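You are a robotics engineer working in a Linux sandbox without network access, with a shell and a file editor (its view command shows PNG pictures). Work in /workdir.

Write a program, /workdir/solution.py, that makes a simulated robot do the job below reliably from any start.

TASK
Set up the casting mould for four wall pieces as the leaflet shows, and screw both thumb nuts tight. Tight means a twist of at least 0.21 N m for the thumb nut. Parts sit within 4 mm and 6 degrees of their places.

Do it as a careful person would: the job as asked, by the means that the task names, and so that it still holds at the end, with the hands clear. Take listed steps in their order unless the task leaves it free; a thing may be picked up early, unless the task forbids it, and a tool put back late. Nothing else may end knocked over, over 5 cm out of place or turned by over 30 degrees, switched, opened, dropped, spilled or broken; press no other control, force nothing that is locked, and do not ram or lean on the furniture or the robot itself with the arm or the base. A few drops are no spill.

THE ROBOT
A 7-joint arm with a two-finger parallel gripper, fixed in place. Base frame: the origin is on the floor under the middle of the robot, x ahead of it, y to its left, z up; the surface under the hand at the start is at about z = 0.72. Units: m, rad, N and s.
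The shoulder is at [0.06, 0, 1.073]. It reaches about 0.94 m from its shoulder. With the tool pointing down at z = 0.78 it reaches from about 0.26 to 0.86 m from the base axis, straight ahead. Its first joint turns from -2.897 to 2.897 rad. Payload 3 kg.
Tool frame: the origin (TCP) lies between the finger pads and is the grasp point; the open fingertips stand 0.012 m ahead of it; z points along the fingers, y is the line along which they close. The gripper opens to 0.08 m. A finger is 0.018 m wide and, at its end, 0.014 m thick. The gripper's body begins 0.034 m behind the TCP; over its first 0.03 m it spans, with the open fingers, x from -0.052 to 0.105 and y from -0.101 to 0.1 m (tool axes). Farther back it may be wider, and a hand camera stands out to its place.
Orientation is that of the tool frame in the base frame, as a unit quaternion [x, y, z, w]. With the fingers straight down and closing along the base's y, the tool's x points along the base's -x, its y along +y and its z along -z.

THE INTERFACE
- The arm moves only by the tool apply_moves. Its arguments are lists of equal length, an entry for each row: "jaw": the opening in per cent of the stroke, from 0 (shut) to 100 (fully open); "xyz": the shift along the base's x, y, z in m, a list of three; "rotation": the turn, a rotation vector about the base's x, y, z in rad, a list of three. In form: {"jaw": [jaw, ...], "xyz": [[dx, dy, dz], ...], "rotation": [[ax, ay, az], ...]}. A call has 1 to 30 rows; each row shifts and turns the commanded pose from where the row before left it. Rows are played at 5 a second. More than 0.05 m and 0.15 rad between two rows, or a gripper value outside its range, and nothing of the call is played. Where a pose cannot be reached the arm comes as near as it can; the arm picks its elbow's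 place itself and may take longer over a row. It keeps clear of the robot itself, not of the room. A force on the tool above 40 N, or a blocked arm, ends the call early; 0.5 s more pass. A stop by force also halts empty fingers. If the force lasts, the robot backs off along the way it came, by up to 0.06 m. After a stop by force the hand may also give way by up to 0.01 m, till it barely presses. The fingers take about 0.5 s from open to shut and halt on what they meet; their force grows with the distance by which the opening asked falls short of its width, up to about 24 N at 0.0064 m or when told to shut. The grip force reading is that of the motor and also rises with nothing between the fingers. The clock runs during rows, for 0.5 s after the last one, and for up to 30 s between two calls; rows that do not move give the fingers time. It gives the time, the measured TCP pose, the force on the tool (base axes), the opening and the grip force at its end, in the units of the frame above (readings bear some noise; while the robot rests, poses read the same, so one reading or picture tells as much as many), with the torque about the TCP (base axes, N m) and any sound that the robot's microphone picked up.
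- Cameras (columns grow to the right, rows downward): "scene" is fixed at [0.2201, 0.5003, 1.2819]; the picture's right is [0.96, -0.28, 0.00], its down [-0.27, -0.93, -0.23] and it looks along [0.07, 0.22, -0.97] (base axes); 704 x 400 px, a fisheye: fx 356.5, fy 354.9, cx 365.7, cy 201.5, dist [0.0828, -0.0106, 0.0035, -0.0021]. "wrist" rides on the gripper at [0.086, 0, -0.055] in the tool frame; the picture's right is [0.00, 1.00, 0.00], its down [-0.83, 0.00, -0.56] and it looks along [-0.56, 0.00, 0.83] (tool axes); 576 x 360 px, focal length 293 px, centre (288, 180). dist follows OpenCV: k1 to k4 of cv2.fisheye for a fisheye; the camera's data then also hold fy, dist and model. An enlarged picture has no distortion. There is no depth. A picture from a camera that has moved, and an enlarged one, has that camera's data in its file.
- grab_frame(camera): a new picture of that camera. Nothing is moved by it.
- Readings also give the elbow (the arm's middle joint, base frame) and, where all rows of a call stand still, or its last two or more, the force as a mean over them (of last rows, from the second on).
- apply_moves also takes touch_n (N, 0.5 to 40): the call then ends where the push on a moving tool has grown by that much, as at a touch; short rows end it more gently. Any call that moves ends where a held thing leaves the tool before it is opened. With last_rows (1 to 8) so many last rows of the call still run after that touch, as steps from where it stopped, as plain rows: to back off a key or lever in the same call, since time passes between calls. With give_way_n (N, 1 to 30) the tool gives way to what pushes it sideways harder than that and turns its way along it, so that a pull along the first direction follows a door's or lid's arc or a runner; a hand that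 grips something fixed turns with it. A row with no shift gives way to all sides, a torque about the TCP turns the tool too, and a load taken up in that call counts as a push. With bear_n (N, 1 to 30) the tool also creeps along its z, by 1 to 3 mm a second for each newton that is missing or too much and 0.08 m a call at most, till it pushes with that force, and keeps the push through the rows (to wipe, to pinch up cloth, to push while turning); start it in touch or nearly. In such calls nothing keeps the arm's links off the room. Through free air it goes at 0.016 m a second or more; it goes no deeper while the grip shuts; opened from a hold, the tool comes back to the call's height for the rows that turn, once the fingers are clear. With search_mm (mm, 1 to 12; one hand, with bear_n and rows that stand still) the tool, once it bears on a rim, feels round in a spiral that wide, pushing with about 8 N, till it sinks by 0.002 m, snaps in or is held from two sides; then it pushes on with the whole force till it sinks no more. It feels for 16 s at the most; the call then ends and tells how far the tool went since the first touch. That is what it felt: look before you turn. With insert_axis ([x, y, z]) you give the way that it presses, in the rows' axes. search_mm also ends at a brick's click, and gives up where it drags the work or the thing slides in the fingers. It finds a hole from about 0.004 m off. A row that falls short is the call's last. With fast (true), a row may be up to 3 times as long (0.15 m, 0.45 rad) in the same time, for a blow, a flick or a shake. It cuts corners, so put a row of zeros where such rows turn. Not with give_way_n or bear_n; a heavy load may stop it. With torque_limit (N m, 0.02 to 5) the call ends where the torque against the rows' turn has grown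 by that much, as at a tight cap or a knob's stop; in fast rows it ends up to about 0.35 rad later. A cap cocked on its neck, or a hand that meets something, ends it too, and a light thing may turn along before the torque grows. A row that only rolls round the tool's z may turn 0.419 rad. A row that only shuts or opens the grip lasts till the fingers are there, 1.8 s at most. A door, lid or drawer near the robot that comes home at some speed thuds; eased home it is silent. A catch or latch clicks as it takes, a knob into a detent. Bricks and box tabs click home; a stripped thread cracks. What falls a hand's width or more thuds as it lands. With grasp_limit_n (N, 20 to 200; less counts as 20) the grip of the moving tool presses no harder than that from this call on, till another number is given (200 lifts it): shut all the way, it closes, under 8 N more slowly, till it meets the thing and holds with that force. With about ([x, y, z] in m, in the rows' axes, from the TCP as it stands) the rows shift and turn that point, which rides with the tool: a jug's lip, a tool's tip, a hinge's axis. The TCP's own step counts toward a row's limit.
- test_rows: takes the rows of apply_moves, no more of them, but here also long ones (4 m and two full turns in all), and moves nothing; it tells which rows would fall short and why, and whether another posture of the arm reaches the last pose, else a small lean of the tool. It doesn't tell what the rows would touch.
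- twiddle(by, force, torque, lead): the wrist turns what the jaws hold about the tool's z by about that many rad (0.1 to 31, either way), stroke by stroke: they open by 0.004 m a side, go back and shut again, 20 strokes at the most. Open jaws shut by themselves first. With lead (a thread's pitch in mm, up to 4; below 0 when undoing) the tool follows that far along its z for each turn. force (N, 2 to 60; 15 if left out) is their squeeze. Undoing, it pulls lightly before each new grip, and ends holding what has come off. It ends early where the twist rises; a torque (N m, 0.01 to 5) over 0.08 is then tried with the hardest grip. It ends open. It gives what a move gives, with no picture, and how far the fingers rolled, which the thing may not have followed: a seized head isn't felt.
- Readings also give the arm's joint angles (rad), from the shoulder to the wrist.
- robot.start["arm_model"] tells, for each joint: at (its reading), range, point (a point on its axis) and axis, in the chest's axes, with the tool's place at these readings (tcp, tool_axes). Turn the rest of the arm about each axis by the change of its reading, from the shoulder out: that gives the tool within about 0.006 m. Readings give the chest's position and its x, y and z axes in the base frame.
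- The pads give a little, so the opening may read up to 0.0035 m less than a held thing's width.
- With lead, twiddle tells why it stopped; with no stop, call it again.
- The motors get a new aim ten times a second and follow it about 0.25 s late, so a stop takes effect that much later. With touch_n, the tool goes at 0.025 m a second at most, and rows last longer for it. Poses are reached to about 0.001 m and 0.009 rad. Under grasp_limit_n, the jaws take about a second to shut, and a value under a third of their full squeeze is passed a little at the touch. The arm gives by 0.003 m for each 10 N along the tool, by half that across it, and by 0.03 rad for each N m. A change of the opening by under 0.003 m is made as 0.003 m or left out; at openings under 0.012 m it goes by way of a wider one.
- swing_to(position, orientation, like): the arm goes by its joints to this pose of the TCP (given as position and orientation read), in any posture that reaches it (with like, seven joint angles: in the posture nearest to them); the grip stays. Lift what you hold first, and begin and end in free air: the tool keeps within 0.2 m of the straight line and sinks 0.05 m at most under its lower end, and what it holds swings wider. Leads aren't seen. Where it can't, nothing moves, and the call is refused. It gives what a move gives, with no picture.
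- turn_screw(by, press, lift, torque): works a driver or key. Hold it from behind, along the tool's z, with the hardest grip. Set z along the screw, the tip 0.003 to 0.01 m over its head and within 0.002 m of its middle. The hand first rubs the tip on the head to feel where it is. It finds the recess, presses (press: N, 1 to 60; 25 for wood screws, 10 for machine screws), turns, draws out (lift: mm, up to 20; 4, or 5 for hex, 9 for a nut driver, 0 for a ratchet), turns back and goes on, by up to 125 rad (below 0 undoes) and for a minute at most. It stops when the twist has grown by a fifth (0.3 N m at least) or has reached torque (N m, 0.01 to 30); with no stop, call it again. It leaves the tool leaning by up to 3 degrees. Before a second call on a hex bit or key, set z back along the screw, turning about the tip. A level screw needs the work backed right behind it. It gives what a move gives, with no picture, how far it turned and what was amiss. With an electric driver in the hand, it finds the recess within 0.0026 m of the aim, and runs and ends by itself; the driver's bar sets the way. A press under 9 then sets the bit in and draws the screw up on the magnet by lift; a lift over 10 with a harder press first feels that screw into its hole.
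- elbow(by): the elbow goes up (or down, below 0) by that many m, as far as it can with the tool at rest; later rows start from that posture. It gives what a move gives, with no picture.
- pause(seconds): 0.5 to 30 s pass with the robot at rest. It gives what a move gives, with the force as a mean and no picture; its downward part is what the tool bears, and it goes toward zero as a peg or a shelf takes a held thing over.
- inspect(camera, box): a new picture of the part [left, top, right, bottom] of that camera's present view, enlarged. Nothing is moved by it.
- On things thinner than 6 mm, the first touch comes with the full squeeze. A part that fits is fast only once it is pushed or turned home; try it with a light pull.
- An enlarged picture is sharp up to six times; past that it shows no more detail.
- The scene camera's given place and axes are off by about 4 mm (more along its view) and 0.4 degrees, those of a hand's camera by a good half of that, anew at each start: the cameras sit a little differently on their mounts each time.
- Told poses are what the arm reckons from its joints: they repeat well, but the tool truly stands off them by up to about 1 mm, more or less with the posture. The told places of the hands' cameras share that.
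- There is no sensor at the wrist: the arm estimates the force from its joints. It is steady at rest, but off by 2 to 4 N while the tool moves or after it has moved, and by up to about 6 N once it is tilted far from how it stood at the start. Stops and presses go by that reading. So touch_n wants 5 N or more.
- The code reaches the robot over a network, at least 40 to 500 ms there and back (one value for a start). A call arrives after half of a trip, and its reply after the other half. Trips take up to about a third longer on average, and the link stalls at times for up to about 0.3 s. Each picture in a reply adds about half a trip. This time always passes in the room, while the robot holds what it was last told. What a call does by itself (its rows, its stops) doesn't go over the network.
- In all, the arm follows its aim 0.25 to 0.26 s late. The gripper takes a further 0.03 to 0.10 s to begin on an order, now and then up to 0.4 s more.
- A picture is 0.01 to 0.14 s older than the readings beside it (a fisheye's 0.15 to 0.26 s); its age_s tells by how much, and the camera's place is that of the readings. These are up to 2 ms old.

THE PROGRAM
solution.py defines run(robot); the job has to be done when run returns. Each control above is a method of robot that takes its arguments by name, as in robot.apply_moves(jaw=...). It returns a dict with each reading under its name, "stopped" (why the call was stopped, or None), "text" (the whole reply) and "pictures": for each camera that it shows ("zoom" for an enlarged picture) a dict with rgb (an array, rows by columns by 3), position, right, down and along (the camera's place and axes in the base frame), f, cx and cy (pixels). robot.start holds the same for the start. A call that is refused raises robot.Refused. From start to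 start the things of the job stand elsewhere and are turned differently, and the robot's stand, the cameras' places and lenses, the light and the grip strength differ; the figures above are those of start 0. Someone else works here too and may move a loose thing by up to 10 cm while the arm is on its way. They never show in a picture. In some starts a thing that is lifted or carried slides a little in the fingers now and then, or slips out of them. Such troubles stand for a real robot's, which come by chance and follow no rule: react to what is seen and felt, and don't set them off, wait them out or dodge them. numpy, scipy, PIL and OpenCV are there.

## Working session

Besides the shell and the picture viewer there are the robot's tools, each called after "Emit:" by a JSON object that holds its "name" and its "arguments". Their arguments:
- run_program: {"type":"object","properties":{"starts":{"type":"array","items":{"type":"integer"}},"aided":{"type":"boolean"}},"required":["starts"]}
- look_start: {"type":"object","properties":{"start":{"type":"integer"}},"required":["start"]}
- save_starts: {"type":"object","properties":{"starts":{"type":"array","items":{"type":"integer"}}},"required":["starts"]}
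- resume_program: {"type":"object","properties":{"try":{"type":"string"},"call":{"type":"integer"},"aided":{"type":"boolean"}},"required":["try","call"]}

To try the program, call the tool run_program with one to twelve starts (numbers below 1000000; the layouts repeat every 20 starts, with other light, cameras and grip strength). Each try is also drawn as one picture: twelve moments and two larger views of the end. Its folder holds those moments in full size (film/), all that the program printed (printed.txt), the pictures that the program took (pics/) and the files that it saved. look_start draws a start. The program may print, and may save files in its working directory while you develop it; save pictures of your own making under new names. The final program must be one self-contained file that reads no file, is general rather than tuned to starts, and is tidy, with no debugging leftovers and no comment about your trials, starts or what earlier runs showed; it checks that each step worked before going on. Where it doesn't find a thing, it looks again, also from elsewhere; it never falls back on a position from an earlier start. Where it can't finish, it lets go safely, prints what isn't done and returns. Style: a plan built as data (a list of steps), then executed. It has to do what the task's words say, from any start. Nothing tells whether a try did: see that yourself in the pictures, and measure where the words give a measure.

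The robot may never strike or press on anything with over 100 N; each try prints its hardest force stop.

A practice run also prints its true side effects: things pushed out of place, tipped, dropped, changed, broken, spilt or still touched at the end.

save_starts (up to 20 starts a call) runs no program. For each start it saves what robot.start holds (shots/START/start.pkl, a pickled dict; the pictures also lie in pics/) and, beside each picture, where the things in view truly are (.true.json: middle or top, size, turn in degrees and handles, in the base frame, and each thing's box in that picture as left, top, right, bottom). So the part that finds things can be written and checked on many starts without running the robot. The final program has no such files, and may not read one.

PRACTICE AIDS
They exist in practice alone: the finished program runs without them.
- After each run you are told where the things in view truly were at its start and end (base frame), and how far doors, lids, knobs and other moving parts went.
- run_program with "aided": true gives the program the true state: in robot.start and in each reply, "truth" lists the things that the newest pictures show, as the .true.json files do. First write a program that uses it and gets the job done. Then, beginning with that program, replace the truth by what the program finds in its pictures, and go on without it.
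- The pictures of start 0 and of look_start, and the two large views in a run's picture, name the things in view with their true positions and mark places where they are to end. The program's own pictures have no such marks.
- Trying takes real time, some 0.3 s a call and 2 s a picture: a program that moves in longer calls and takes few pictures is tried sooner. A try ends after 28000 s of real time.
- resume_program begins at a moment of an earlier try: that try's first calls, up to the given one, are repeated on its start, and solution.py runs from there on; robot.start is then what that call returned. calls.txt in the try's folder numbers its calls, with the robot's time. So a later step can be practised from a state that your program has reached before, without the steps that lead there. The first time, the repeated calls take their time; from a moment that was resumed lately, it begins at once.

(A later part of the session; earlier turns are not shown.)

Emit:
{"name": "run_program", "arguments": {"starts": [124,125,126,127,128,129,130,131,132,133,134,135]}}

```text
start 124: the program ran to its end; ended at 246 s after 102 calls; force stops 0; side effects: none; picture: runs/025_start124/film.png
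truly, at the start (base frame, m): mould side middle [0.313, 0.757, 0.756], turned -40.0 degrees; mould side middle [0.344, 0.794, 0.756], turned 140.0 degrees; mould plate middle [0.105, 0.698, 0.75], turned -29.0 degrees; mould plate middle [0.143, 0.676, 0.75], turned -29.0 degrees; mould plate middle [0.181, 0.655, 0.75], turned -29.0 degrees; mould plate middle [0.22, 0.633, 0.75], turned -29.0 degrees; mould plate middle [0.258, 0.612, 0.75], turned -29.0 degrees; wire cage middle [0.601, 0.319, 0.758], turned -66.0 degrees; wire cage middle [0.621, 0.275, 0.758], turned -66.0 degrees; wire cage middle [0.641, 0.231, 0.758], turned -66.0 degrees; wire cage middle [0.66, 0.187, 0.758], turned -66.0 degrees; clamp bar middle [0.355, 0.466, 0.726], turned -42.0 degrees; thumb nut middle [0.481, 0.341, 0.728], turned -100.0 degrees; thumb nut middle [0.68, 0.447, 0.728], turned -86.0 degrees; plate holder middle [0.181, 0.655, 0.727], turned -29.0 degrees
truly, at the end (base frame, m): mould side middle [0.503, 0.559, 0.759], turned 135.0 degrees; mould side middle [0.372, 0.825, 0.736], turned 148.0 degrees; mould plate middle [0.105, 0.698, 0.75], turned -29.0 degrees; mould plate middle [0.143, 0.676, 0.75], turned -29.0 degrees; mould plate middle [0.181, 0.655, 0.75], turned -29.0 degrees; mould plate middle [0.22, 0.633, 0.75], turned -29.0 degrees; mould plate middle [0.258, 0.612, 0.75], turned -29.0 degrees; wire cage middle [0.601, 0.319, 0.758], turned -66.0 degrees; wire cage middle [0.621, 0.275, 0.758], turned -66.0 degrees; wire cage middle [0.641, 0.231, 0.758], turned -66.0 degrees; wire cage middle [0.66, 0.187, 0.758], turned -66.0 degrees; clamp bar middle [0.355, 0.466, 0.726], turned -42.0 degrees; thumb nut middle [0.481, 0.341, 0.728], turned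 -100.0 degrees; thumb nut middle [0.68, 0.447, 0.728], turned -86.0 degrees; side holder middle [0.329, 0.778, 0.727], turned -42.0 degrees; plate holder middle [0.181, 0.655, 0.727], turned -29.0 degrees
[80] set the near side into its slot: the side has slipped out
[102] Stopped, as there is no way to take a side to its seat. Not done: set the near side into its slot; set plate 1 into its grooves; set plate 2 into its grooves; set plate 3 into its grooves; set plate 4 into its grooves; set plate 5 into its grooves; hang cage 1 in its notches; hang cage 2 in its notches; hang cage 3 in its notches; hang cage 4 in its notches; lay the clamp bar on the studs; screw the left thumb nut tight; screw the right thumb nut tight; take the hand away.

start 125: the program ran to its end; ended at 800 s after 349 calls; force stops 0; side effects: none; picture: runs/025_start125/film.png
truly, at the start (base frame, m): mould side middle [0.191, 0.764, 0.756], turned -19.0 degrees; mould side middle [0.207, 0.809, 0.756], turned 161.0 degrees; mould plate middle [0.048, 0.706, 0.75], turned -44.0 degrees; mould plate middle [0.079, 0.676, 0.75], turned -44.0 degrees; mould plate middle [0.111, 0.645, 0.75], turned -44.0 degrees; mould plate middle [0.143, 0.614, 0.75], turned -44.0 degrees; mould plate middle [0.174, 0.584, 0.75], turned -44.0 degrees; wire cage middle [0.618, 0.466, 0.758], turned -74.0 degrees; wire cage middle [0.631, 0.42, 0.758], turned -74.0 degrees; wire cage middle [0.645, 0.374, 0.758], turned -74.0 degrees; wire cage middle [0.658, 0.328, 0.758], turned -74.0 degrees; clamp bar middle [0.526, 0.273, 0.726], turned 134.0 degrees; thumb nut middle [0.362, 0.274, 0.728], turned 153.0 degrees; thumb nut middle [0.257, 0.459, 0.728], turned -95.0 degrees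; plate holder middle [0.111, 0.645, 0.727], turned -44.0 degrees; side holder middle [0.199, 0.787, 0.727], turned -19.0 degrees
truly, at the end (base frame, m): 
[219] hang cage 1 in its notches: the cage has slipped out
[246] hang cage 1 in its notches: the cage has to be looked at again
[290] hang cage 1 in its notches: the cage doesn't go in
[349] Stopped, as there is no way to take a cage to its seat. Not done: hang cage 4 in its notches; lay the clamp bar on the studs; screw the left thumb nut tight; screw the right thumb nut tight; take the hand away.

start 126: the program ran to its end; ended at 504 s after 213 calls; force stops 0; side effects: none; picture: runs/025_start126/film.png
truly, at the start (base frame, m): mould side middle [0.56, 0.263, 0.756], turned -108.0 degrees; mould side middle [0.606, 0.249, 0.756], turned 72.0 degrees; mould plate middle [0.391, 0.31, 0.75], turned -73.0 degrees; mould plate middle [0.403, 0.268, 0.75], turned -73.0 degrees; mould plate middle [0.416, 0.226, 0.75], turned -73.0 degrees; mould plate middle [0.429, 0.184, 0.75], turned -73.0 degrees; mould plate middle [0.442, 0.142, 0.75], turned -73.0 degrees; wire cage middle [0.588, -0.239, 0.758], turned -93.0 degrees; wire cage middle [0.586, -0.287, 0.758], turned -93.0 degrees; wire cage middle [0.583, -0.335, 0.758], turned -93.0 degrees; wire cage middle [0.58, -0.383, 0.758], turned -93.0 degrees; clamp bar middle [0.398, -0.114, 0.726], turned -88.0 degrees; thumb nut middle [0.441, -0.357, 0.728], turned 45.0 degrees; thumb nut middle [0.412, -0.415, 0.728], turned 5.0 degrees; leaflet middle [0.8, -0.11, 0.853], turned -75.0 degrees; cage holder middle [0.584, -0.311, 0.746], turned -93.0 degrees
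truly, at the end (base frame, m): mould side middle [0.601, -0.06, 0.759], turned 90.0 degrees; mould side middle [0.457, -0.06, 0.726], turned -104.0 degrees; mould plate middle [0.391, 0.31, 0.75], turned -73.0 degrees; mould plate middle [0.403, 0.268, 0.75], turned -73.0 degrees; mould plate middle [0.416, 0.226, 0.75], turned -73.0 degrees; mould plate middle [0.429, 0.184, 0.75], turned -73.0 degrees; mould plate middle [0.442, 0.142, 0.75], turned -73.0 degrees; wire cage middle [0.588, -0.239, 0.758], turned -93.0 degrees; wire cage middle [0.586, -0.287, 0.758], turned -93.0 degrees; wire cage middle [0.583, -0.335, 0.758], turned -93.0 degrees; wire cage middle [0.58, -0.383, 0.758], turned -93.0 degrees; clamp bar middle [0.393, -0.114, 0.726], turned -89.0 degrees; thumb nut middle [0.441, -0.357, 0.728], turned 45.0 degrees; thumb nut middle [0.412, -0.415, 0.728], turned 5.0 degrees; plate holder middle [0.416, 0.226, 0.727], turned -73.0 degrees; side holder middle [0.583, 0.256, 0.727], turned -108.0 degrees
[57] set the far side into its slot: the side has slipped out
[114] set the near side into its slot: the side is not where it was
[156] set the near side into its slot: the side has to be looked at again
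[181] set the near side into its slot: the side has slipped out
[202] set the near side into its slot: the side was missed by the fingers
[213] Stopped, as there is no way to take a side to its seat. Not done: set the near side into its slot; set plate 1 into its grooves; set plate 2 into its grooves; set plate 3 into its grooves; set plate 4 into its grooves; set plate 5 into its grooves; hang cage 1 in its notches; hang cage 2 in its notches; hang cage 3 in its notches; hang cage 4 in its notches; lay the clamp bar on the studs; screw the left thumb nut tight; screw the right thumb nut tight; take the hand away.

start 127: the program ran to its end; ended at 1118 s after 466 calls; force stops 0; side effects: none; picture: runs/025_start127/film.png
truly, at the start (base frame, m): mould side middle [0.515, 0.346, 0.756], turned -90.0 degrees; mould side middle [0.563, 0.346, 0.756], turned 90.0 degrees; mould plate middle [0.367, 0.356, 0.75], turned -83.0 degrees; mould plate middle [0.372, 0.313, 0.75], turned -83.0 degrees; mould plate middle [0.377, 0.269, 0.75], turned -83.0 degrees; mould plate middle [0.382, 0.225, 0.75], turned -83.0 degrees; mould plate middle [0.387, 0.181, 0.75], turned -83.0 degrees; wire cage middle [0.437, -0.136, 0.758], turned -107.0 degrees; wire cage middle [0.423, -0.182, 0.758], turned -107.0 degrees; wire cage middle [0.409, -0.228, 0.758], turned -107.0 degrees; wire cage middle [0.395, -0.274, 0.758], turned -107.0 degrees; clamp bar middle [0.623, -0.044, 0.726], turned -96.0 degrees; thumb nut middle [0.56, -0.127, 0.728], turned -9.0 degrees; thumb nut middle [0.382, -0.023, 0.728], turned -148.0 degrees; plate holder middle [0.377, 0.269, 0.727], turned -83.0 degrees; cage holder middle [0.416, -0.205, 0.746], turned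 -107.0 degrees
truly, at the end (base frame, m): mould side middle [0.489, 0.04, 0.759], turned -90.0 degrees; mould side middle [0.551, 0.04, 0.759], turned 90.0 degrees; mould plate middle [0.52, -0.032, 0.765], turned -90.0 degrees; mould plate middle [0.52, 0.113, 0.765], turned -90.0 degrees; mould plate middle [0.521, 0.004, 0.765], turned -90.0 degrees; mould plate middle [0.52, 0.077, 0.765], turned -90.0 degrees; mould plate middle [0.52, 0.04, 0.765], turned -90.0 degrees; wire cage middle [0.521, -0.013, 0.774], turned -90.0 degrees; wire cage middle [0.52, 0.022, 0.774], turned -90.0 degrees; wire cage middle [0.52, 0.059, 0.774], turned -90.0 degrees; wire cage middle [0.521, 0.095, 0.774], turned -90.0 degrees; clamp bar middle [0.52, 0.04, 0.81], turned 90.0 degrees; thumb nut middle [0.52, -0.064, 0.824], turned -143.0 degrees; thumb nut middle [0.52, 0.144, 0.824], turned -78.0 degrees; leaflet middle [0.779, 0.043, 0.853], turned -91.0 degrees; cage holder middle [0.416, -0.205, 0.746], turned -107.0 degrees
[60] set the far side into its slot: the side has slipped out
[145] set plate 2 into its grooves: the plate has slipped out
[395] screw the right thumb nut tight: the nut is not where it was
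[466] The mould is set up and both thumb nuts are tight.

start 128: the program ran to its end; ended at 1109 s after 404 calls; force stops 1, the hardest at 40 N; side effects: none; picture: runs/025_start128/film.png
truly, at the start (base frame, m): mould side middle [0.668, -0.159, 0.756], turned -146.0 degrees; mould side middle [0.694, -0.199, 0.756], turned 34.0 degrees; mould plate middle [0.639, -0.004, 0.75], turned -164.0 degrees; mould plate middle [0.597, -0.016, 0.75], turned -164.0 degrees; mould plate middle [0.555, -0.028, 0.75], turned -164.0 degrees; mould plate middle [0.512, -0.041, 0.75], turned -164.0 degrees; mould plate middle [0.47, -0.053, 0.75], turned -164.0 degrees; wire cage middle [0.38, -0.547, 0.758], turned -145.0 degrees; wire cage middle [0.341, -0.575, 0.758], turned -145.0 degrees; wire cage middle [0.301, -0.602, 0.758], turned -145.0 degrees; wire cage middle [0.262, -0.63, 0.758], turned -145.0 degrees; clamp bar middle [0.146, -0.475, 0.726], turned 45.0 degrees; thumb nut middle [0.416, -0.23, 0.728], turned -96.0 degrees; thumb nut middle [0.175, -0.698, 0.728], turned 85.0 degrees; plate holder middle [0.555, -0.028, 0.727], turned -164.0 degrees
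truly, at the end (base frame, m): mould side middle [0.445, -0.317, 0.759], turned -135.0 degrees; mould side middle [0.489, -0.361, 0.759], turned 45.0 degrees; mould plate middle [0.416, -0.39, 0.765], turned 45.0 degrees; mould plate middle [0.467, -0.339, 0.765], turned 45.0 degrees; mould plate middle [0.492, -0.314, 0.765], turned 45.0 degrees; mould plate middle [0.441, -0.365, 0.765], turned 45.0 degrees; mould plate middle [0.518, -0.289, 0.765], turned 45.0 degrees; wire cage middle [0.429, -0.378, 0.774], turned -135.0 degrees; wire cage middle [0.454, -0.352, 0.774], turned -135.0 degrees; wire cage middle [0.479, -0.327, 0.774], turned -135.0 degrees; wire cage middle [0.505, -0.302, 0.774], turned -135.0 degrees; clamp bar middle [0.466, -0.34, 0.81], turned 45.0 degrees; thumb nut middle [0.54, -0.266, 0.824], turned -30.0 degrees; thumb nut middle [0.393, -0.413, 0.824], turned 21.0 degrees; leaflet middle [0.674, -0.484, 0.853], turned -132.0 degrees; side holder middle [0.681, -0.179, 0.727], turned -146.0 degrees
[58] set the far side into its slot: the side has slipped out
[287] hang cage 3 in its notches: the cage has slipped out
[404] The mould is set up and both thumb nuts are tight.

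start 129: the program ran to its end; ended at 1418 s after 598 calls; force stops 0; side effects: none; picture: runs/025_start129/film.png
truly, at the start (base frame, m): mould side middle [0.339, 0.608, 0.756], turned -50.0 degrees; mould side middle [0.376, 0.639, 0.756], turned 130.0 degrees; mould plate middle [0.15, 0.665, 0.75], turned -43.0 degrees; mould plate middle [0.182, 0.636, 0.75], turned -43.0 degrees; mould plate middle [0.214, 0.606, 0.75], turned -43.0 degrees; mould plate middle [0.246, 0.576, 0.75], turned -43.0 degrees; mould plate middle [0.279, 0.546, 0.75], turned -43.0 degrees; wire cage middle [0.706, 0.358, 0.758], turned -73.0 degrees; wire cage middle [0.72, 0.312, 0.758], turned -73.0 degrees; wire cage middle [0.734, 0.266, 0.758], turned -73.0 degrees; wire cage middle [0.747, 0.22, 0.758], turned -73.0 degrees; clamp bar middle [0.327, 0.305, 0.726], turned 131.0 degrees; thumb nut middle [0.712, 0.001, 0.728], turned 3.0 degrees; thumb nut middle [0.675, 0.145, 0.728], turned -50.0 degrees; orange wall segment middle [0.73, -0.09, 0.766], turned -49.0 degrees; blue wall segment middle [0.794, -0.027, 0.766], turned -41.0 degrees
truly, at the end (base frame, m): mould side middle [0.459, 0.374, 0.759], turned -45.0 degrees; mould side middle [0.503, 0.418, 0.759], turned 135.0 degrees; mould plate middle [0.531, 0.345, 0.765], turned -45.0 degrees; mould plate middle [0.43, 0.447, 0.765], turned -45.0 degrees; mould plate middle [0.506, 0.371, 0.765], turned -45.0 degrees; mould plate middle [0.455, 0.422, 0.765], turned -45.0 degrees; mould plate middle [0.481, 0.396, 0.765], turned 135.0 degrees; wire cage middle [0.519, 0.358, 0.774], turned -45.0 degrees; wire cage middle [0.494, 0.384, 0.774], turned -45.0 degrees; wire cage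 middle [0.468, 0.409, 0.774], turned -45.0 degrees; wire cage middle [0.443, 0.435, 0.774], turned -45.0 degrees; clamp bar middle [0.481, 0.397, 0.81], turned 135.0 degrees; thumb nut middle [0.554, 0.322, 0.824], turned 104.0 degrees; thumb nut middle [0.407, 0.47, 0.824], turned -57.0 degrees; leaflet middle [0.594, 0.668, 0.853], turned -42.0 degrees; cage holder middle [0.726, 0.29, 0.746], turned -74.0 degrees
[57] set the far side into its slot: the side has slipped out
[86] set the far side into its slot: the side was missed by the fingers
[107] set the far side into its slot: the side was missed by the fingers
[134] set the far side into its slot: the side has to be looked at again
[151] set the far side into its slot: the side is not where it was
[251] set plate 1 into its grooves: the plate has slipped out
[499] screw the left thumb nut tight: the nut has slipped out
[524] screw the left thumb nut tight: the nut has slipped out
[598] The mould is set up and both thumb nuts are tight.

start 130: the program ran to its end; ended at 227 s after 102 calls; force stops 0; side effects: none; picture: runs/025_start130/film.png
truly, at the start (base frame, m): mould side middle [0.327, 0.709, 0.756], turned -26.0 degrees; mould side middle [0.348, 0.752, 0.756], turned 154.0 degrees; mould plate middle [0.245, 0.611, 0.75], turned -55.0 degrees; mould plate middle [0.27, 0.575, 0.75], turned -55.0 degrees; mould plate middle [0.296, 0.539, 0.75], turned -55.0 degrees; mould plate middle [0.321, 0.503, 0.75], turned -55.0 degrees; mould plate middle [0.347, 0.467, 0.75], turned -55.0 degrees; wire cage middle [0.692, 0.333, 0.758], turned -45.0 degrees; wire cage middle [0.726, 0.299, 0.758], turned -45.0 degrees; wire cage middle [0.76, 0.265, 0.758], turned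 -45.0 degrees; wire cage middle [0.794, 0.231, 0.758], turned -45.0 degrees; clamp bar middle [0.517, 0.292, 0.726], turned 176.0 degrees; thumb nut middle [0.768, 0.136, 0.728], turned 6.0 degrees; thumb nut middle [0.716, 0.438, 0.728], turned -63.0 degrees; plate holder middle [0.296, 0.539, 0.727], turned -55.0 degrees; side holder middle [0.337, 0.731, 0.727], turned -26.0 degrees
truly, at the end (base frame, m): mould side middle [0.538, 0.524, 0.759], turned 135.0 degrees; mould side middle [0.395, 0.8, 0.726], turned 150.0 degrees; mould plate middle [0.245, 0.611, 0.75], turned -55.0 degrees; mould plate middle [0.27, 0.575, 0.75], turned -55.0 degrees; mould plate middle [0.296, 0.539, 0.75], turned -55.0 degrees; mould plate middle [0.321, 0.503, 0.75], turned -55.0 degrees; mould plate middle [0.347, 0.467, 0.75], turned -55.0 degrees; wire cage middle [0.692, 0.333, 0.758], turned -45.0 degrees; wire cage middle [0.726, 0.299, 0.758], turned -45.0 degrees; wire cage middle [0.76, 0.265, 0.758], turned -45.0 degrees; wire cage middle [0.794, 0.231, 0.758], turned -45.0 degrees; clamp bar middle [0.517, 0.292, 0.726], turned 176.0 degrees; thumb nut middle [0.768, 0.136, 0.728], turned 6.0 degrees; thumb nut middle [0.716, 0.438, 0.728], turned -63.0 degrees; side holder middle [0.337, 0.729, 0.727], turned -25.0 degrees; small wall piece middle [0.134, 0.813, 0.736], turned -44.0 degrees
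[82] set the near side into its slot: the side has slipped out
[102] Stopped, as there is no way to take a side to its seat. Not done: set the near side into its slot; set plate 1 into its grooves; set plate 2 into its grooves; set plate 3 into its grooves; set plate 4 into its grooves; set plate 5 into its grooves; hang cage 1 in its notches; hang cage 2 in its notches; hang cage 3 in its notches; hang cage 4 in its notches; lay the clamp bar on the studs; screw the left thumb nut tight; screw the right thumb nut tight; take the hand away.

start 131: the program ran to its end; ended at 973 s after 448 calls; force stops 0; side effects: none; picture: runs/025_start131/film.png
truly, at the start (base frame, m): mould side middle [0.239, 0.714, 0.756], turned -37.0 degrees; mould side middle [0.268, 0.752, 0.756], turned 143.0 degrees; mould plate middle [0.094, 0.676, 0.75], turned -53.0 degrees; mould plate middle [0.121, 0.641, 0.75], turned -53.0 degrees; mould plate middle [0.147, 0.606, 0.75], turned -53.0 degrees; mould plate middle [0.173, 0.57, 0.75], turned -53.0 degrees; mould plate middle [0.2, 0.535, 0.75], turned -53.0 degrees; wire cage middle [0.608, 0.377, 0.758], turned -38.0 degrees; wire cage middle [0.645, 0.348, 0.758], turned -38.0 degrees; wire cage middle [0.683, 0.318, 0.758], turned -38.0 degrees; wire cage middle [0.721, 0.288, 0.758], turned -38.0 degrees; clamp bar middle [0.514, 0.258, 0.726], turned -9.0 degrees; thumb nut middle [0.372, 0.415, 0.728], turned -177.0 degrees; thumb nut middle [0.76, 0.421, 0.728], turned -26.0 degrees; orange wall segment middle [0.694, 0.016, 0.766], turned -49.0 degrees; blue wall segment middle [0.759, 0.079, 0.766], turned -41.0 degrees
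truly, at the end (base frame, m): mould side middle [0.467, 0.524, 0.759], turned 135.0 degrees; mould side middle [0.423, 0.48, 0.759], turned -45.0 degrees; mould plate middle [0.496, 0.452, 0.765], turned 135.0 degrees; mould plate middle [0.446, 0.503, 0.765], turned 135.0 degrees; mould plate middle [0.471, 0.477, 0.765], turned 135.0 degrees; mould plate middle [0.395, 0.553, 0.765], turned -45.0 degrees; mould plate middle [0.42, 0.528, 0.765], turned -45.0 degrees; wire cage middle [0.363, 0.339, 0.726], turned 30.0 degrees; wire cage middle [0.458, 0.49, 0.774], turned -45.0 degrees; wire cage middle [0.433, 0.515, 0.774], turned -45.0 degrees; wire cage middle [0.407, 0.54, 0.774], turned -45.0 degrees; clamp bar middle [0.514, 0.258, 0.726], turned -9.0 degrees; thumb nut middle [0.372, 0.415, 0.728], turned -177.0 degrees; thumb nut middle [0.283, 0.459, 0.728], turned -150.0 degrees; cage holder middle [0.664, 0.334, 0.746], turned -38.0 degrees; plate holder middle [0.147, 0.606, 0.727], turned -53.0 degrees
[77] set the far side into its slot: the side has slipped out
[172] set plate 2 into its grooves: the plate has slipped out
[262] set plate 5 into its grooves: the plate has slipped out
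[381] hang cage 4 in its notches: the cage has slipped out
[406] hang cage 4 in its notches: the cage has to be looked at again
[437] hang cage 4 in its notches: the cage has to be looked at again
[448] Stopped, as there is no way to take a cage to its seat. Not done: hang cage 4 in its notches; lay the clamp bar on the studs; screw the left thumb nut tight; screw the right thumb nut tight; take the hand away.

start 132: the program ran to its end; ended at 930 s after 433 calls; force stops 0; side effects: none; picture: runs/025_start132/film.png
truly, at the start (base frame, m): mould side middle [0.155, 0.675, 0.756], turned -65.0 degrees; mould side middle [0.198, 0.696, 0.756], turned 115.0 degrees; mould plate middle [0.016, 0.554, 0.75], turned -43.0 degrees; mould plate middle [0.048, 0.524, 0.75], turned -43.0 degrees; mould plate middle [0.08, 0.494, 0.75], turned -43.0 degrees; mould plate middle [0.112, 0.464, 0.75], turned -43.0 degrees; mould plate middle [0.144, 0.434, 0.75], turned -43.0 degrees; wire cage middle [0.532, 0.277, 0.758], turned -51.0 degrees; wire cage middle [0.562, 0.24, 0.758], turned -51.0 degrees; wire cage middle [0.593, 0.202, 0.758], turned -51.0 degrees; wire cage middle [0.623, 0.165, 0.758], turned -51.0 degrees; clamp bar middle [0.327, 0.353, 0.726], turned -40.0 degrees; thumb nut middle [0.372, 0.127, 0.728], turned 101.0 degrees; thumb nut middle [0.388, 0.194, 0.728], turned 149.0 degrees; cage holder middle [0.577, 0.221, 0.746], turned -51.0 degrees; leaflet middle [0.629, 0.531, 0.853], turned -53.0 degrees
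truly, at the end (base frame, m): mould side middle [0.353, 0.41, 0.759], turned -45.0 degrees; mould side middle [0.397, 0.454, 0.759], turned 135.0 degrees; mould plate middle [0.426, 0.381, 0.765], turned 135.0 degrees; mould plate middle [0.324, 0.483, 0.765], turned 135.0 degrees; mould plate middle [0.4, 0.407, 0.765], turned -45.0 degrees; mould plate middle [0.375, 0.432, 0.765], turned -45.0 degrees; mould plate middle [0.348, 0.457, 0.765], turned -45.0 degrees; wire cage middle [0.532, 0.277, 0.758], turned -51.0 degrees; wire cage middle [0.562, 0.24, 0.758], turned -51.0 degrees; wire cage middle [0.598, 0.44, 0.726], turned 152.0 degrees; wire cage middle [0.337, 0.47, 0.774], turned -45.0 degrees; clamp bar middle [0.368, 0.299, 0.726], turned -45.0 degrees; thumb nut middle [0.372, 0.127, 0.728], turned 101.0 degrees; thumb nut middle [0.388, 0.194, 0.728], turned 149.0 degrees
[74] set the far side into its slot: the side has slipped out
[263] hang cage 2 in its notches: the cage has slipped out
[288] hang cage 2 in its notches: the cage has slipped out
[317] hang cage 2 in its notches: the cage has slipped out
[433] Stopped, as the cage can't be found. Not done: hang cage 2 in its notches; hang cage 3 in its notches; hang cage 4 in its notches; lay the clamp bar on the studs; screw the left thumb nut tight; screw the right thumb nut tight; take the hand away.

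start 133: the program ran to its end; ended at 1123 s after 490 calls; force stops 0; side effects: none; picture: runs/025_start133/film.png
truly, at the start (base frame, m): mould side middle [0.545, 0.253, 0.756], turned -107.0 degrees; mould side middle [0.591, 0.239, 0.756], turned 73.0 degrees; mould plate middle [0.425, 0.323, 0.75], turned -88.0 degrees; mould plate middle [0.427, 0.279, 0.75], turned -88.0 degrees; mould plate middle [0.429, 0.235, 0.75], turned -88.0 degrees; mould plate middle [0.431, 0.191, 0.75], turned -88.0 degrees; mould plate middle [0.433, 0.147, 0.75], turned -88.0 degrees; wire cage middle [0.423, -0.299, 0.758], turned -75.0 degrees; wire cage middle [0.435, -0.345, 0.758], turned -75.0 degrees; wire cage middle [0.448, -0.392, 0.758], turned -75.0 degrees; wire cage middle [0.46, -0.438, 0.758], turned -75.0 degrees; clamp bar middle [0.35, -0.067, 0.726], turned 120.0 degrees; thumb nut middle [0.342, -0.232, 0.728], turned -25.0 degrees; thumb nut middle [0.642, -0.245, 0.728], turned -78.0 degrees; plate holder middle [0.429, 0.235, 0.727], turned -88.0 degrees; side holder middle [0.568, 0.246, 0.727], turned -107.0 degrees
truly, at the end (base frame, m): mould side middle [0.489, -0.06, 0.759], turned -90.0 degrees; mould side middle [0.551, -0.06, 0.759], turned 90.0 degrees; mould plate middle [0.52, -0.132, 0.765], turned -90.0 degrees; mould plate middle [0.52, 0.012, 0.765], turned -90.0 degrees; mould plate middle [0.521, -0.096, 0.765], turned -90.0 degrees; mould plate middle [0.521, -0.024, 0.765], turned -90.0 degrees; mould plate middle [0.521, -0.06, 0.765], turned -90.0 degrees; wire cage middle [0.52, -0.007, 0.774], turned -90.0 degrees; wire cage middle [0.521, -0.043, 0.774], turned -90.0 degrees; wire cage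 middle [0.521, -0.079, 0.774], turned -90.0 degrees; wire cage middle [0.52, -0.115, 0.774], turned -90.0 degrees; clamp bar middle [0.52, -0.061, 0.81], turned 90.0 degrees; thumb nut middle [0.52, -0.164, 0.824], turned 0.0 degrees; thumb nut middle [0.52, 0.044, 0.824], turned -57.0 degrees; leaflet middle [0.769, 0.015, 0.853], turned -88.0 degrees; plate holder middle [0.429, 0.235, 0.727], turned -88.0 degrees
[212] hang cage 1 in its notches: the cage has slipped out
[236] hang cage 1 in its notches: the cage has slipped out
[260] hang cage 1 in its notches: the cage has slipped out
[312] hang cage 2 in its notches: the cage has slipped out
[418] screw the left thumb nut tight: the nut has slipped out
[490] The mould is set up and both thumb nuts are tight.

start 134: the program ran to its end; ended at 1059 s after 459 calls; force stops 0; side effects: none; picture: runs/025_start134/film.png
truly, at the start (base frame, m): mould side middle [0.542, 0.347, 0.756], turned -105.0 degrees; mould side middle [0.588, 0.335, 0.756], turned 75.0 degrees; mould plate middle [0.394, 0.374, 0.75], turned -116.0 degrees; mould plate middle [0.375, 0.334, 0.75], turned -116.0 degrees; mould plate middle [0.356, 0.294, 0.75], turned -116.0 degrees; mould plate middle [0.337, 0.255, 0.75], turned -116.0 degrees; mould plate middle [0.318, 0.215, 0.75], turned -116.0 degrees; wire cage middle [0.47, -0.138, 0.758], turned -100.0 degrees; wire cage middle [0.462, -0.185, 0.758], turned -100.0 degrees; wire cage middle [0.453, -0.232, 0.758], turned -100.0 degrees; wire cage middle [0.445, -0.28, 0.758], turned -100.0 degrees; clamp bar middle [0.346, 0.053, 0.726], turned 125.0 degrees; thumb nut middle [0.352, -0.108, 0.728], turned -130.0 degrees; thumb nut middle [0.579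, -0.344, 0.728], turned -68.0 degrees; cage holder middle [0.458, -0.209, 0.746], turned -100.0 degrees; orange wall segment middle [0.353, -0.479, 0.766], turned -94.0 degrees
truly, at the end (base frame, m): mould side middle [0.489, 0.04, 0.759], turned -90.0 degrees; mould side middle [0.551, 0.04, 0.759], turned 90.0 degrees; mould plate middle [0.52, 0.04, 0.765], turned 90.0 degrees; mould plate middle [0.52, 0.077, 0.765], turned 90.0 degrees; mould plate middle [0.52, 0.005, 0.765], turned 90.0 degrees; mould plate middle [0.52, 0.112, 0.765], turned 90.0 degrees; mould plate middle [0.52, -0.031, 0.765], turned 90.0 degrees; wire cage middle [0.52, -0.014, 0.774], turned -90.0 degrees; wire cage middle [0.52, 0.023, 0.774], turned -90.0 degrees; wire cage middle [0.52, 0.059, 0.774], turned -90.0 degrees; wire cage middle [0.52, 0.094, 0.774], turned -90.0 degrees; clamp bar middle [0.52, 0.041, 0.81], turned 90.0 degrees; thumb nut middle [0.52, -0.064, 0.824], turned -127.0 degrees; thumb nut middle [0.52, 0.144, 0.824], turned -11.0 degrees; leaflet middle [0.787, 0.013, 0.853], turned -91.0 degrees; cage holder middle [0.458, -0.208, 0.746], turned -100.0 degrees
truly, parts that move: window handle turns from 0 (shut) to 90 (open) degrees: 0 at the start, 0 to 0 on the way, 0 at the end
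[85] set the near side into its slot: the side doesn't go in
[226] hang cage 1 in its notches: the cage has slipped out
[250] hang cage 2 in its notches: the cage has slipped out
[339] lay the clamp bar on the studs: the bar has slipped out
[388] screw the left thumb nut tight: the nut has slipped out
[459] The mould is set up and both thumb nuts are tight.

start 135: the program ran to its end; ended at 1166 s after 504 calls; force stops 0; side effects: none; picture: runs/025_start135/film.png
truly, at the start (base frame, m): mould side middle [0.142, 0.734, 0.756], turned -45.0 degrees; mould side middle [0.176, 0.768, 0.756], turned 135.0 degrees; mould plate middle [-0.052, 0.647, 0.75], turned -32.0 degrees; mould plate middle [-0.014, 0.624, 0.75], turned -32.0 degrees; mould plate middle [0.023, 0.601, 0.75], turned -32.0 degrees; mould plate middle [0.06, 0.578, 0.75], turned -32.0 degrees; mould plate middle [0.098, 0.554, 0.75], turned -32.0 degrees; wire cage middle [0.461, 0.315, 0.758], turned -42.0 degrees; wire cage middle [0.496, 0.283, 0.758], turned -42.0 degrees; wire cage middle [0.532, 0.25, 0.758], turned -42.0 degrees; wire cage middle [0.568, 0.218, 0.758], turned -42.0 degrees; clamp bar middle [0.248, 0.287, 0.726], turned 139.0 degrees; thumb nut middle [0.392, 0.171, 0.728], turned 18.0 degrees; thumb nut middle [0.371, 0.32, 0.728], turned -20.0 degrees; cage holder middle [0.514, 0.267, 0.746], turned -42.0 degrees; leaflet middle [0.521, 0.556, 0.853], turned -45.0 degrees
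truly, at the end (base frame, m): mould side middle [0.282, 0.48, 0.759], turned -45.0 degrees; mould side middle [0.326, 0.524, 0.759], turned 135.0 degrees; mould plate middle [0.355, 0.452, 0.765], turned -45.0 degrees; mould plate middle [0.253, 0.554, 0.765], turned -45.0 degrees; mould plate middle [0.329, 0.477, 0.765], turned -45.0 degrees; mould plate middle [0.279, 0.528, 0.765], turned -45.0 degrees; mould plate middle [0.304, 0.503, 0.765], turned -45.0 degrees; wire cage middle [0.343, 0.465, 0.774], turned -45.0 degrees; wire cage middle [0.317, 0.491, 0.774], turned -45.0 degrees; wire cage middle [0.292, 0.516, 0.774], turned -45.0 degrees; wire cage middle [0.266, 0.541, 0.774], turned -45.0 degrees; clamp bar middle [0.304, 0.502, 0.81], turned 135.0 degrees; thumb nut middle [0.378, 0.429, 0.824], turned 28.0 degrees; thumb nut middle [0.231, 0.576, 0.824], turned 66.0 degrees; leaflet middle [0.521, 0.556, 0.853], turned -45.0 degrees; cage holder middle [0.514, 0.267, 0.746], turned -42.0 degrees
[74] set the far side into its slot: the side has slipped out
[99] set the far side into its slot: the side has slipped out
[126] set the near side into its slot: the side has slipped out
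[193] set plate 2 into its grooves: the plate has slipped out
[247] set plate 3 into its grooves: the plate has slipped out
[308] set plate 5 into its grooves: the plate has slipped out
[504] The mould is set up and both thumb nuts are tight.
```

```bash
cd /workdir; wc -l src/*.py; ls dev; ls -d runs* tries* 2>/dev/null; ls | head -50
```

```text
  344 src/a_geometry.py
  384 src/b_vision.py
  150 src/c_arm.py
  155 src/d_grips.py
  213 src/e_scene.py
  279 src/f_scout.py
  389 src/g_job.py
 1914 total
build.sh
cal0.pkl
cal1.pkl
d.py
dropsheet.py
e.py
explore_head.py
geo.py
lay.pkl
layouts.py
lg.py
m1.py
m2.py
m3.py
meas.py
mk.sh
nuts.py
sheet.py
show_survey.py
showfit.py
showrec.py
sol.py
state.py
states.pkl
sub.py
summ.py
t_cagem.py
t_cal.py
t_chain.py
t_clut.py
t_dbg.py
t_flat.py
t_hunt.py
t_lay.py
t_map.py
t_nut.py
t_plan.py
t_rec.py
t_reg.py
t_rel.py
t_reloc.py
t_search.py
t_states.py
t_sv.py
util.py
x_nut.py
z_drop.py
z_inject.py
z_log.py
z_probe.py
z_resume.py
z_survey.py
runs
dev
pics
runs
shots
solution.py
src
src_017
start0
```

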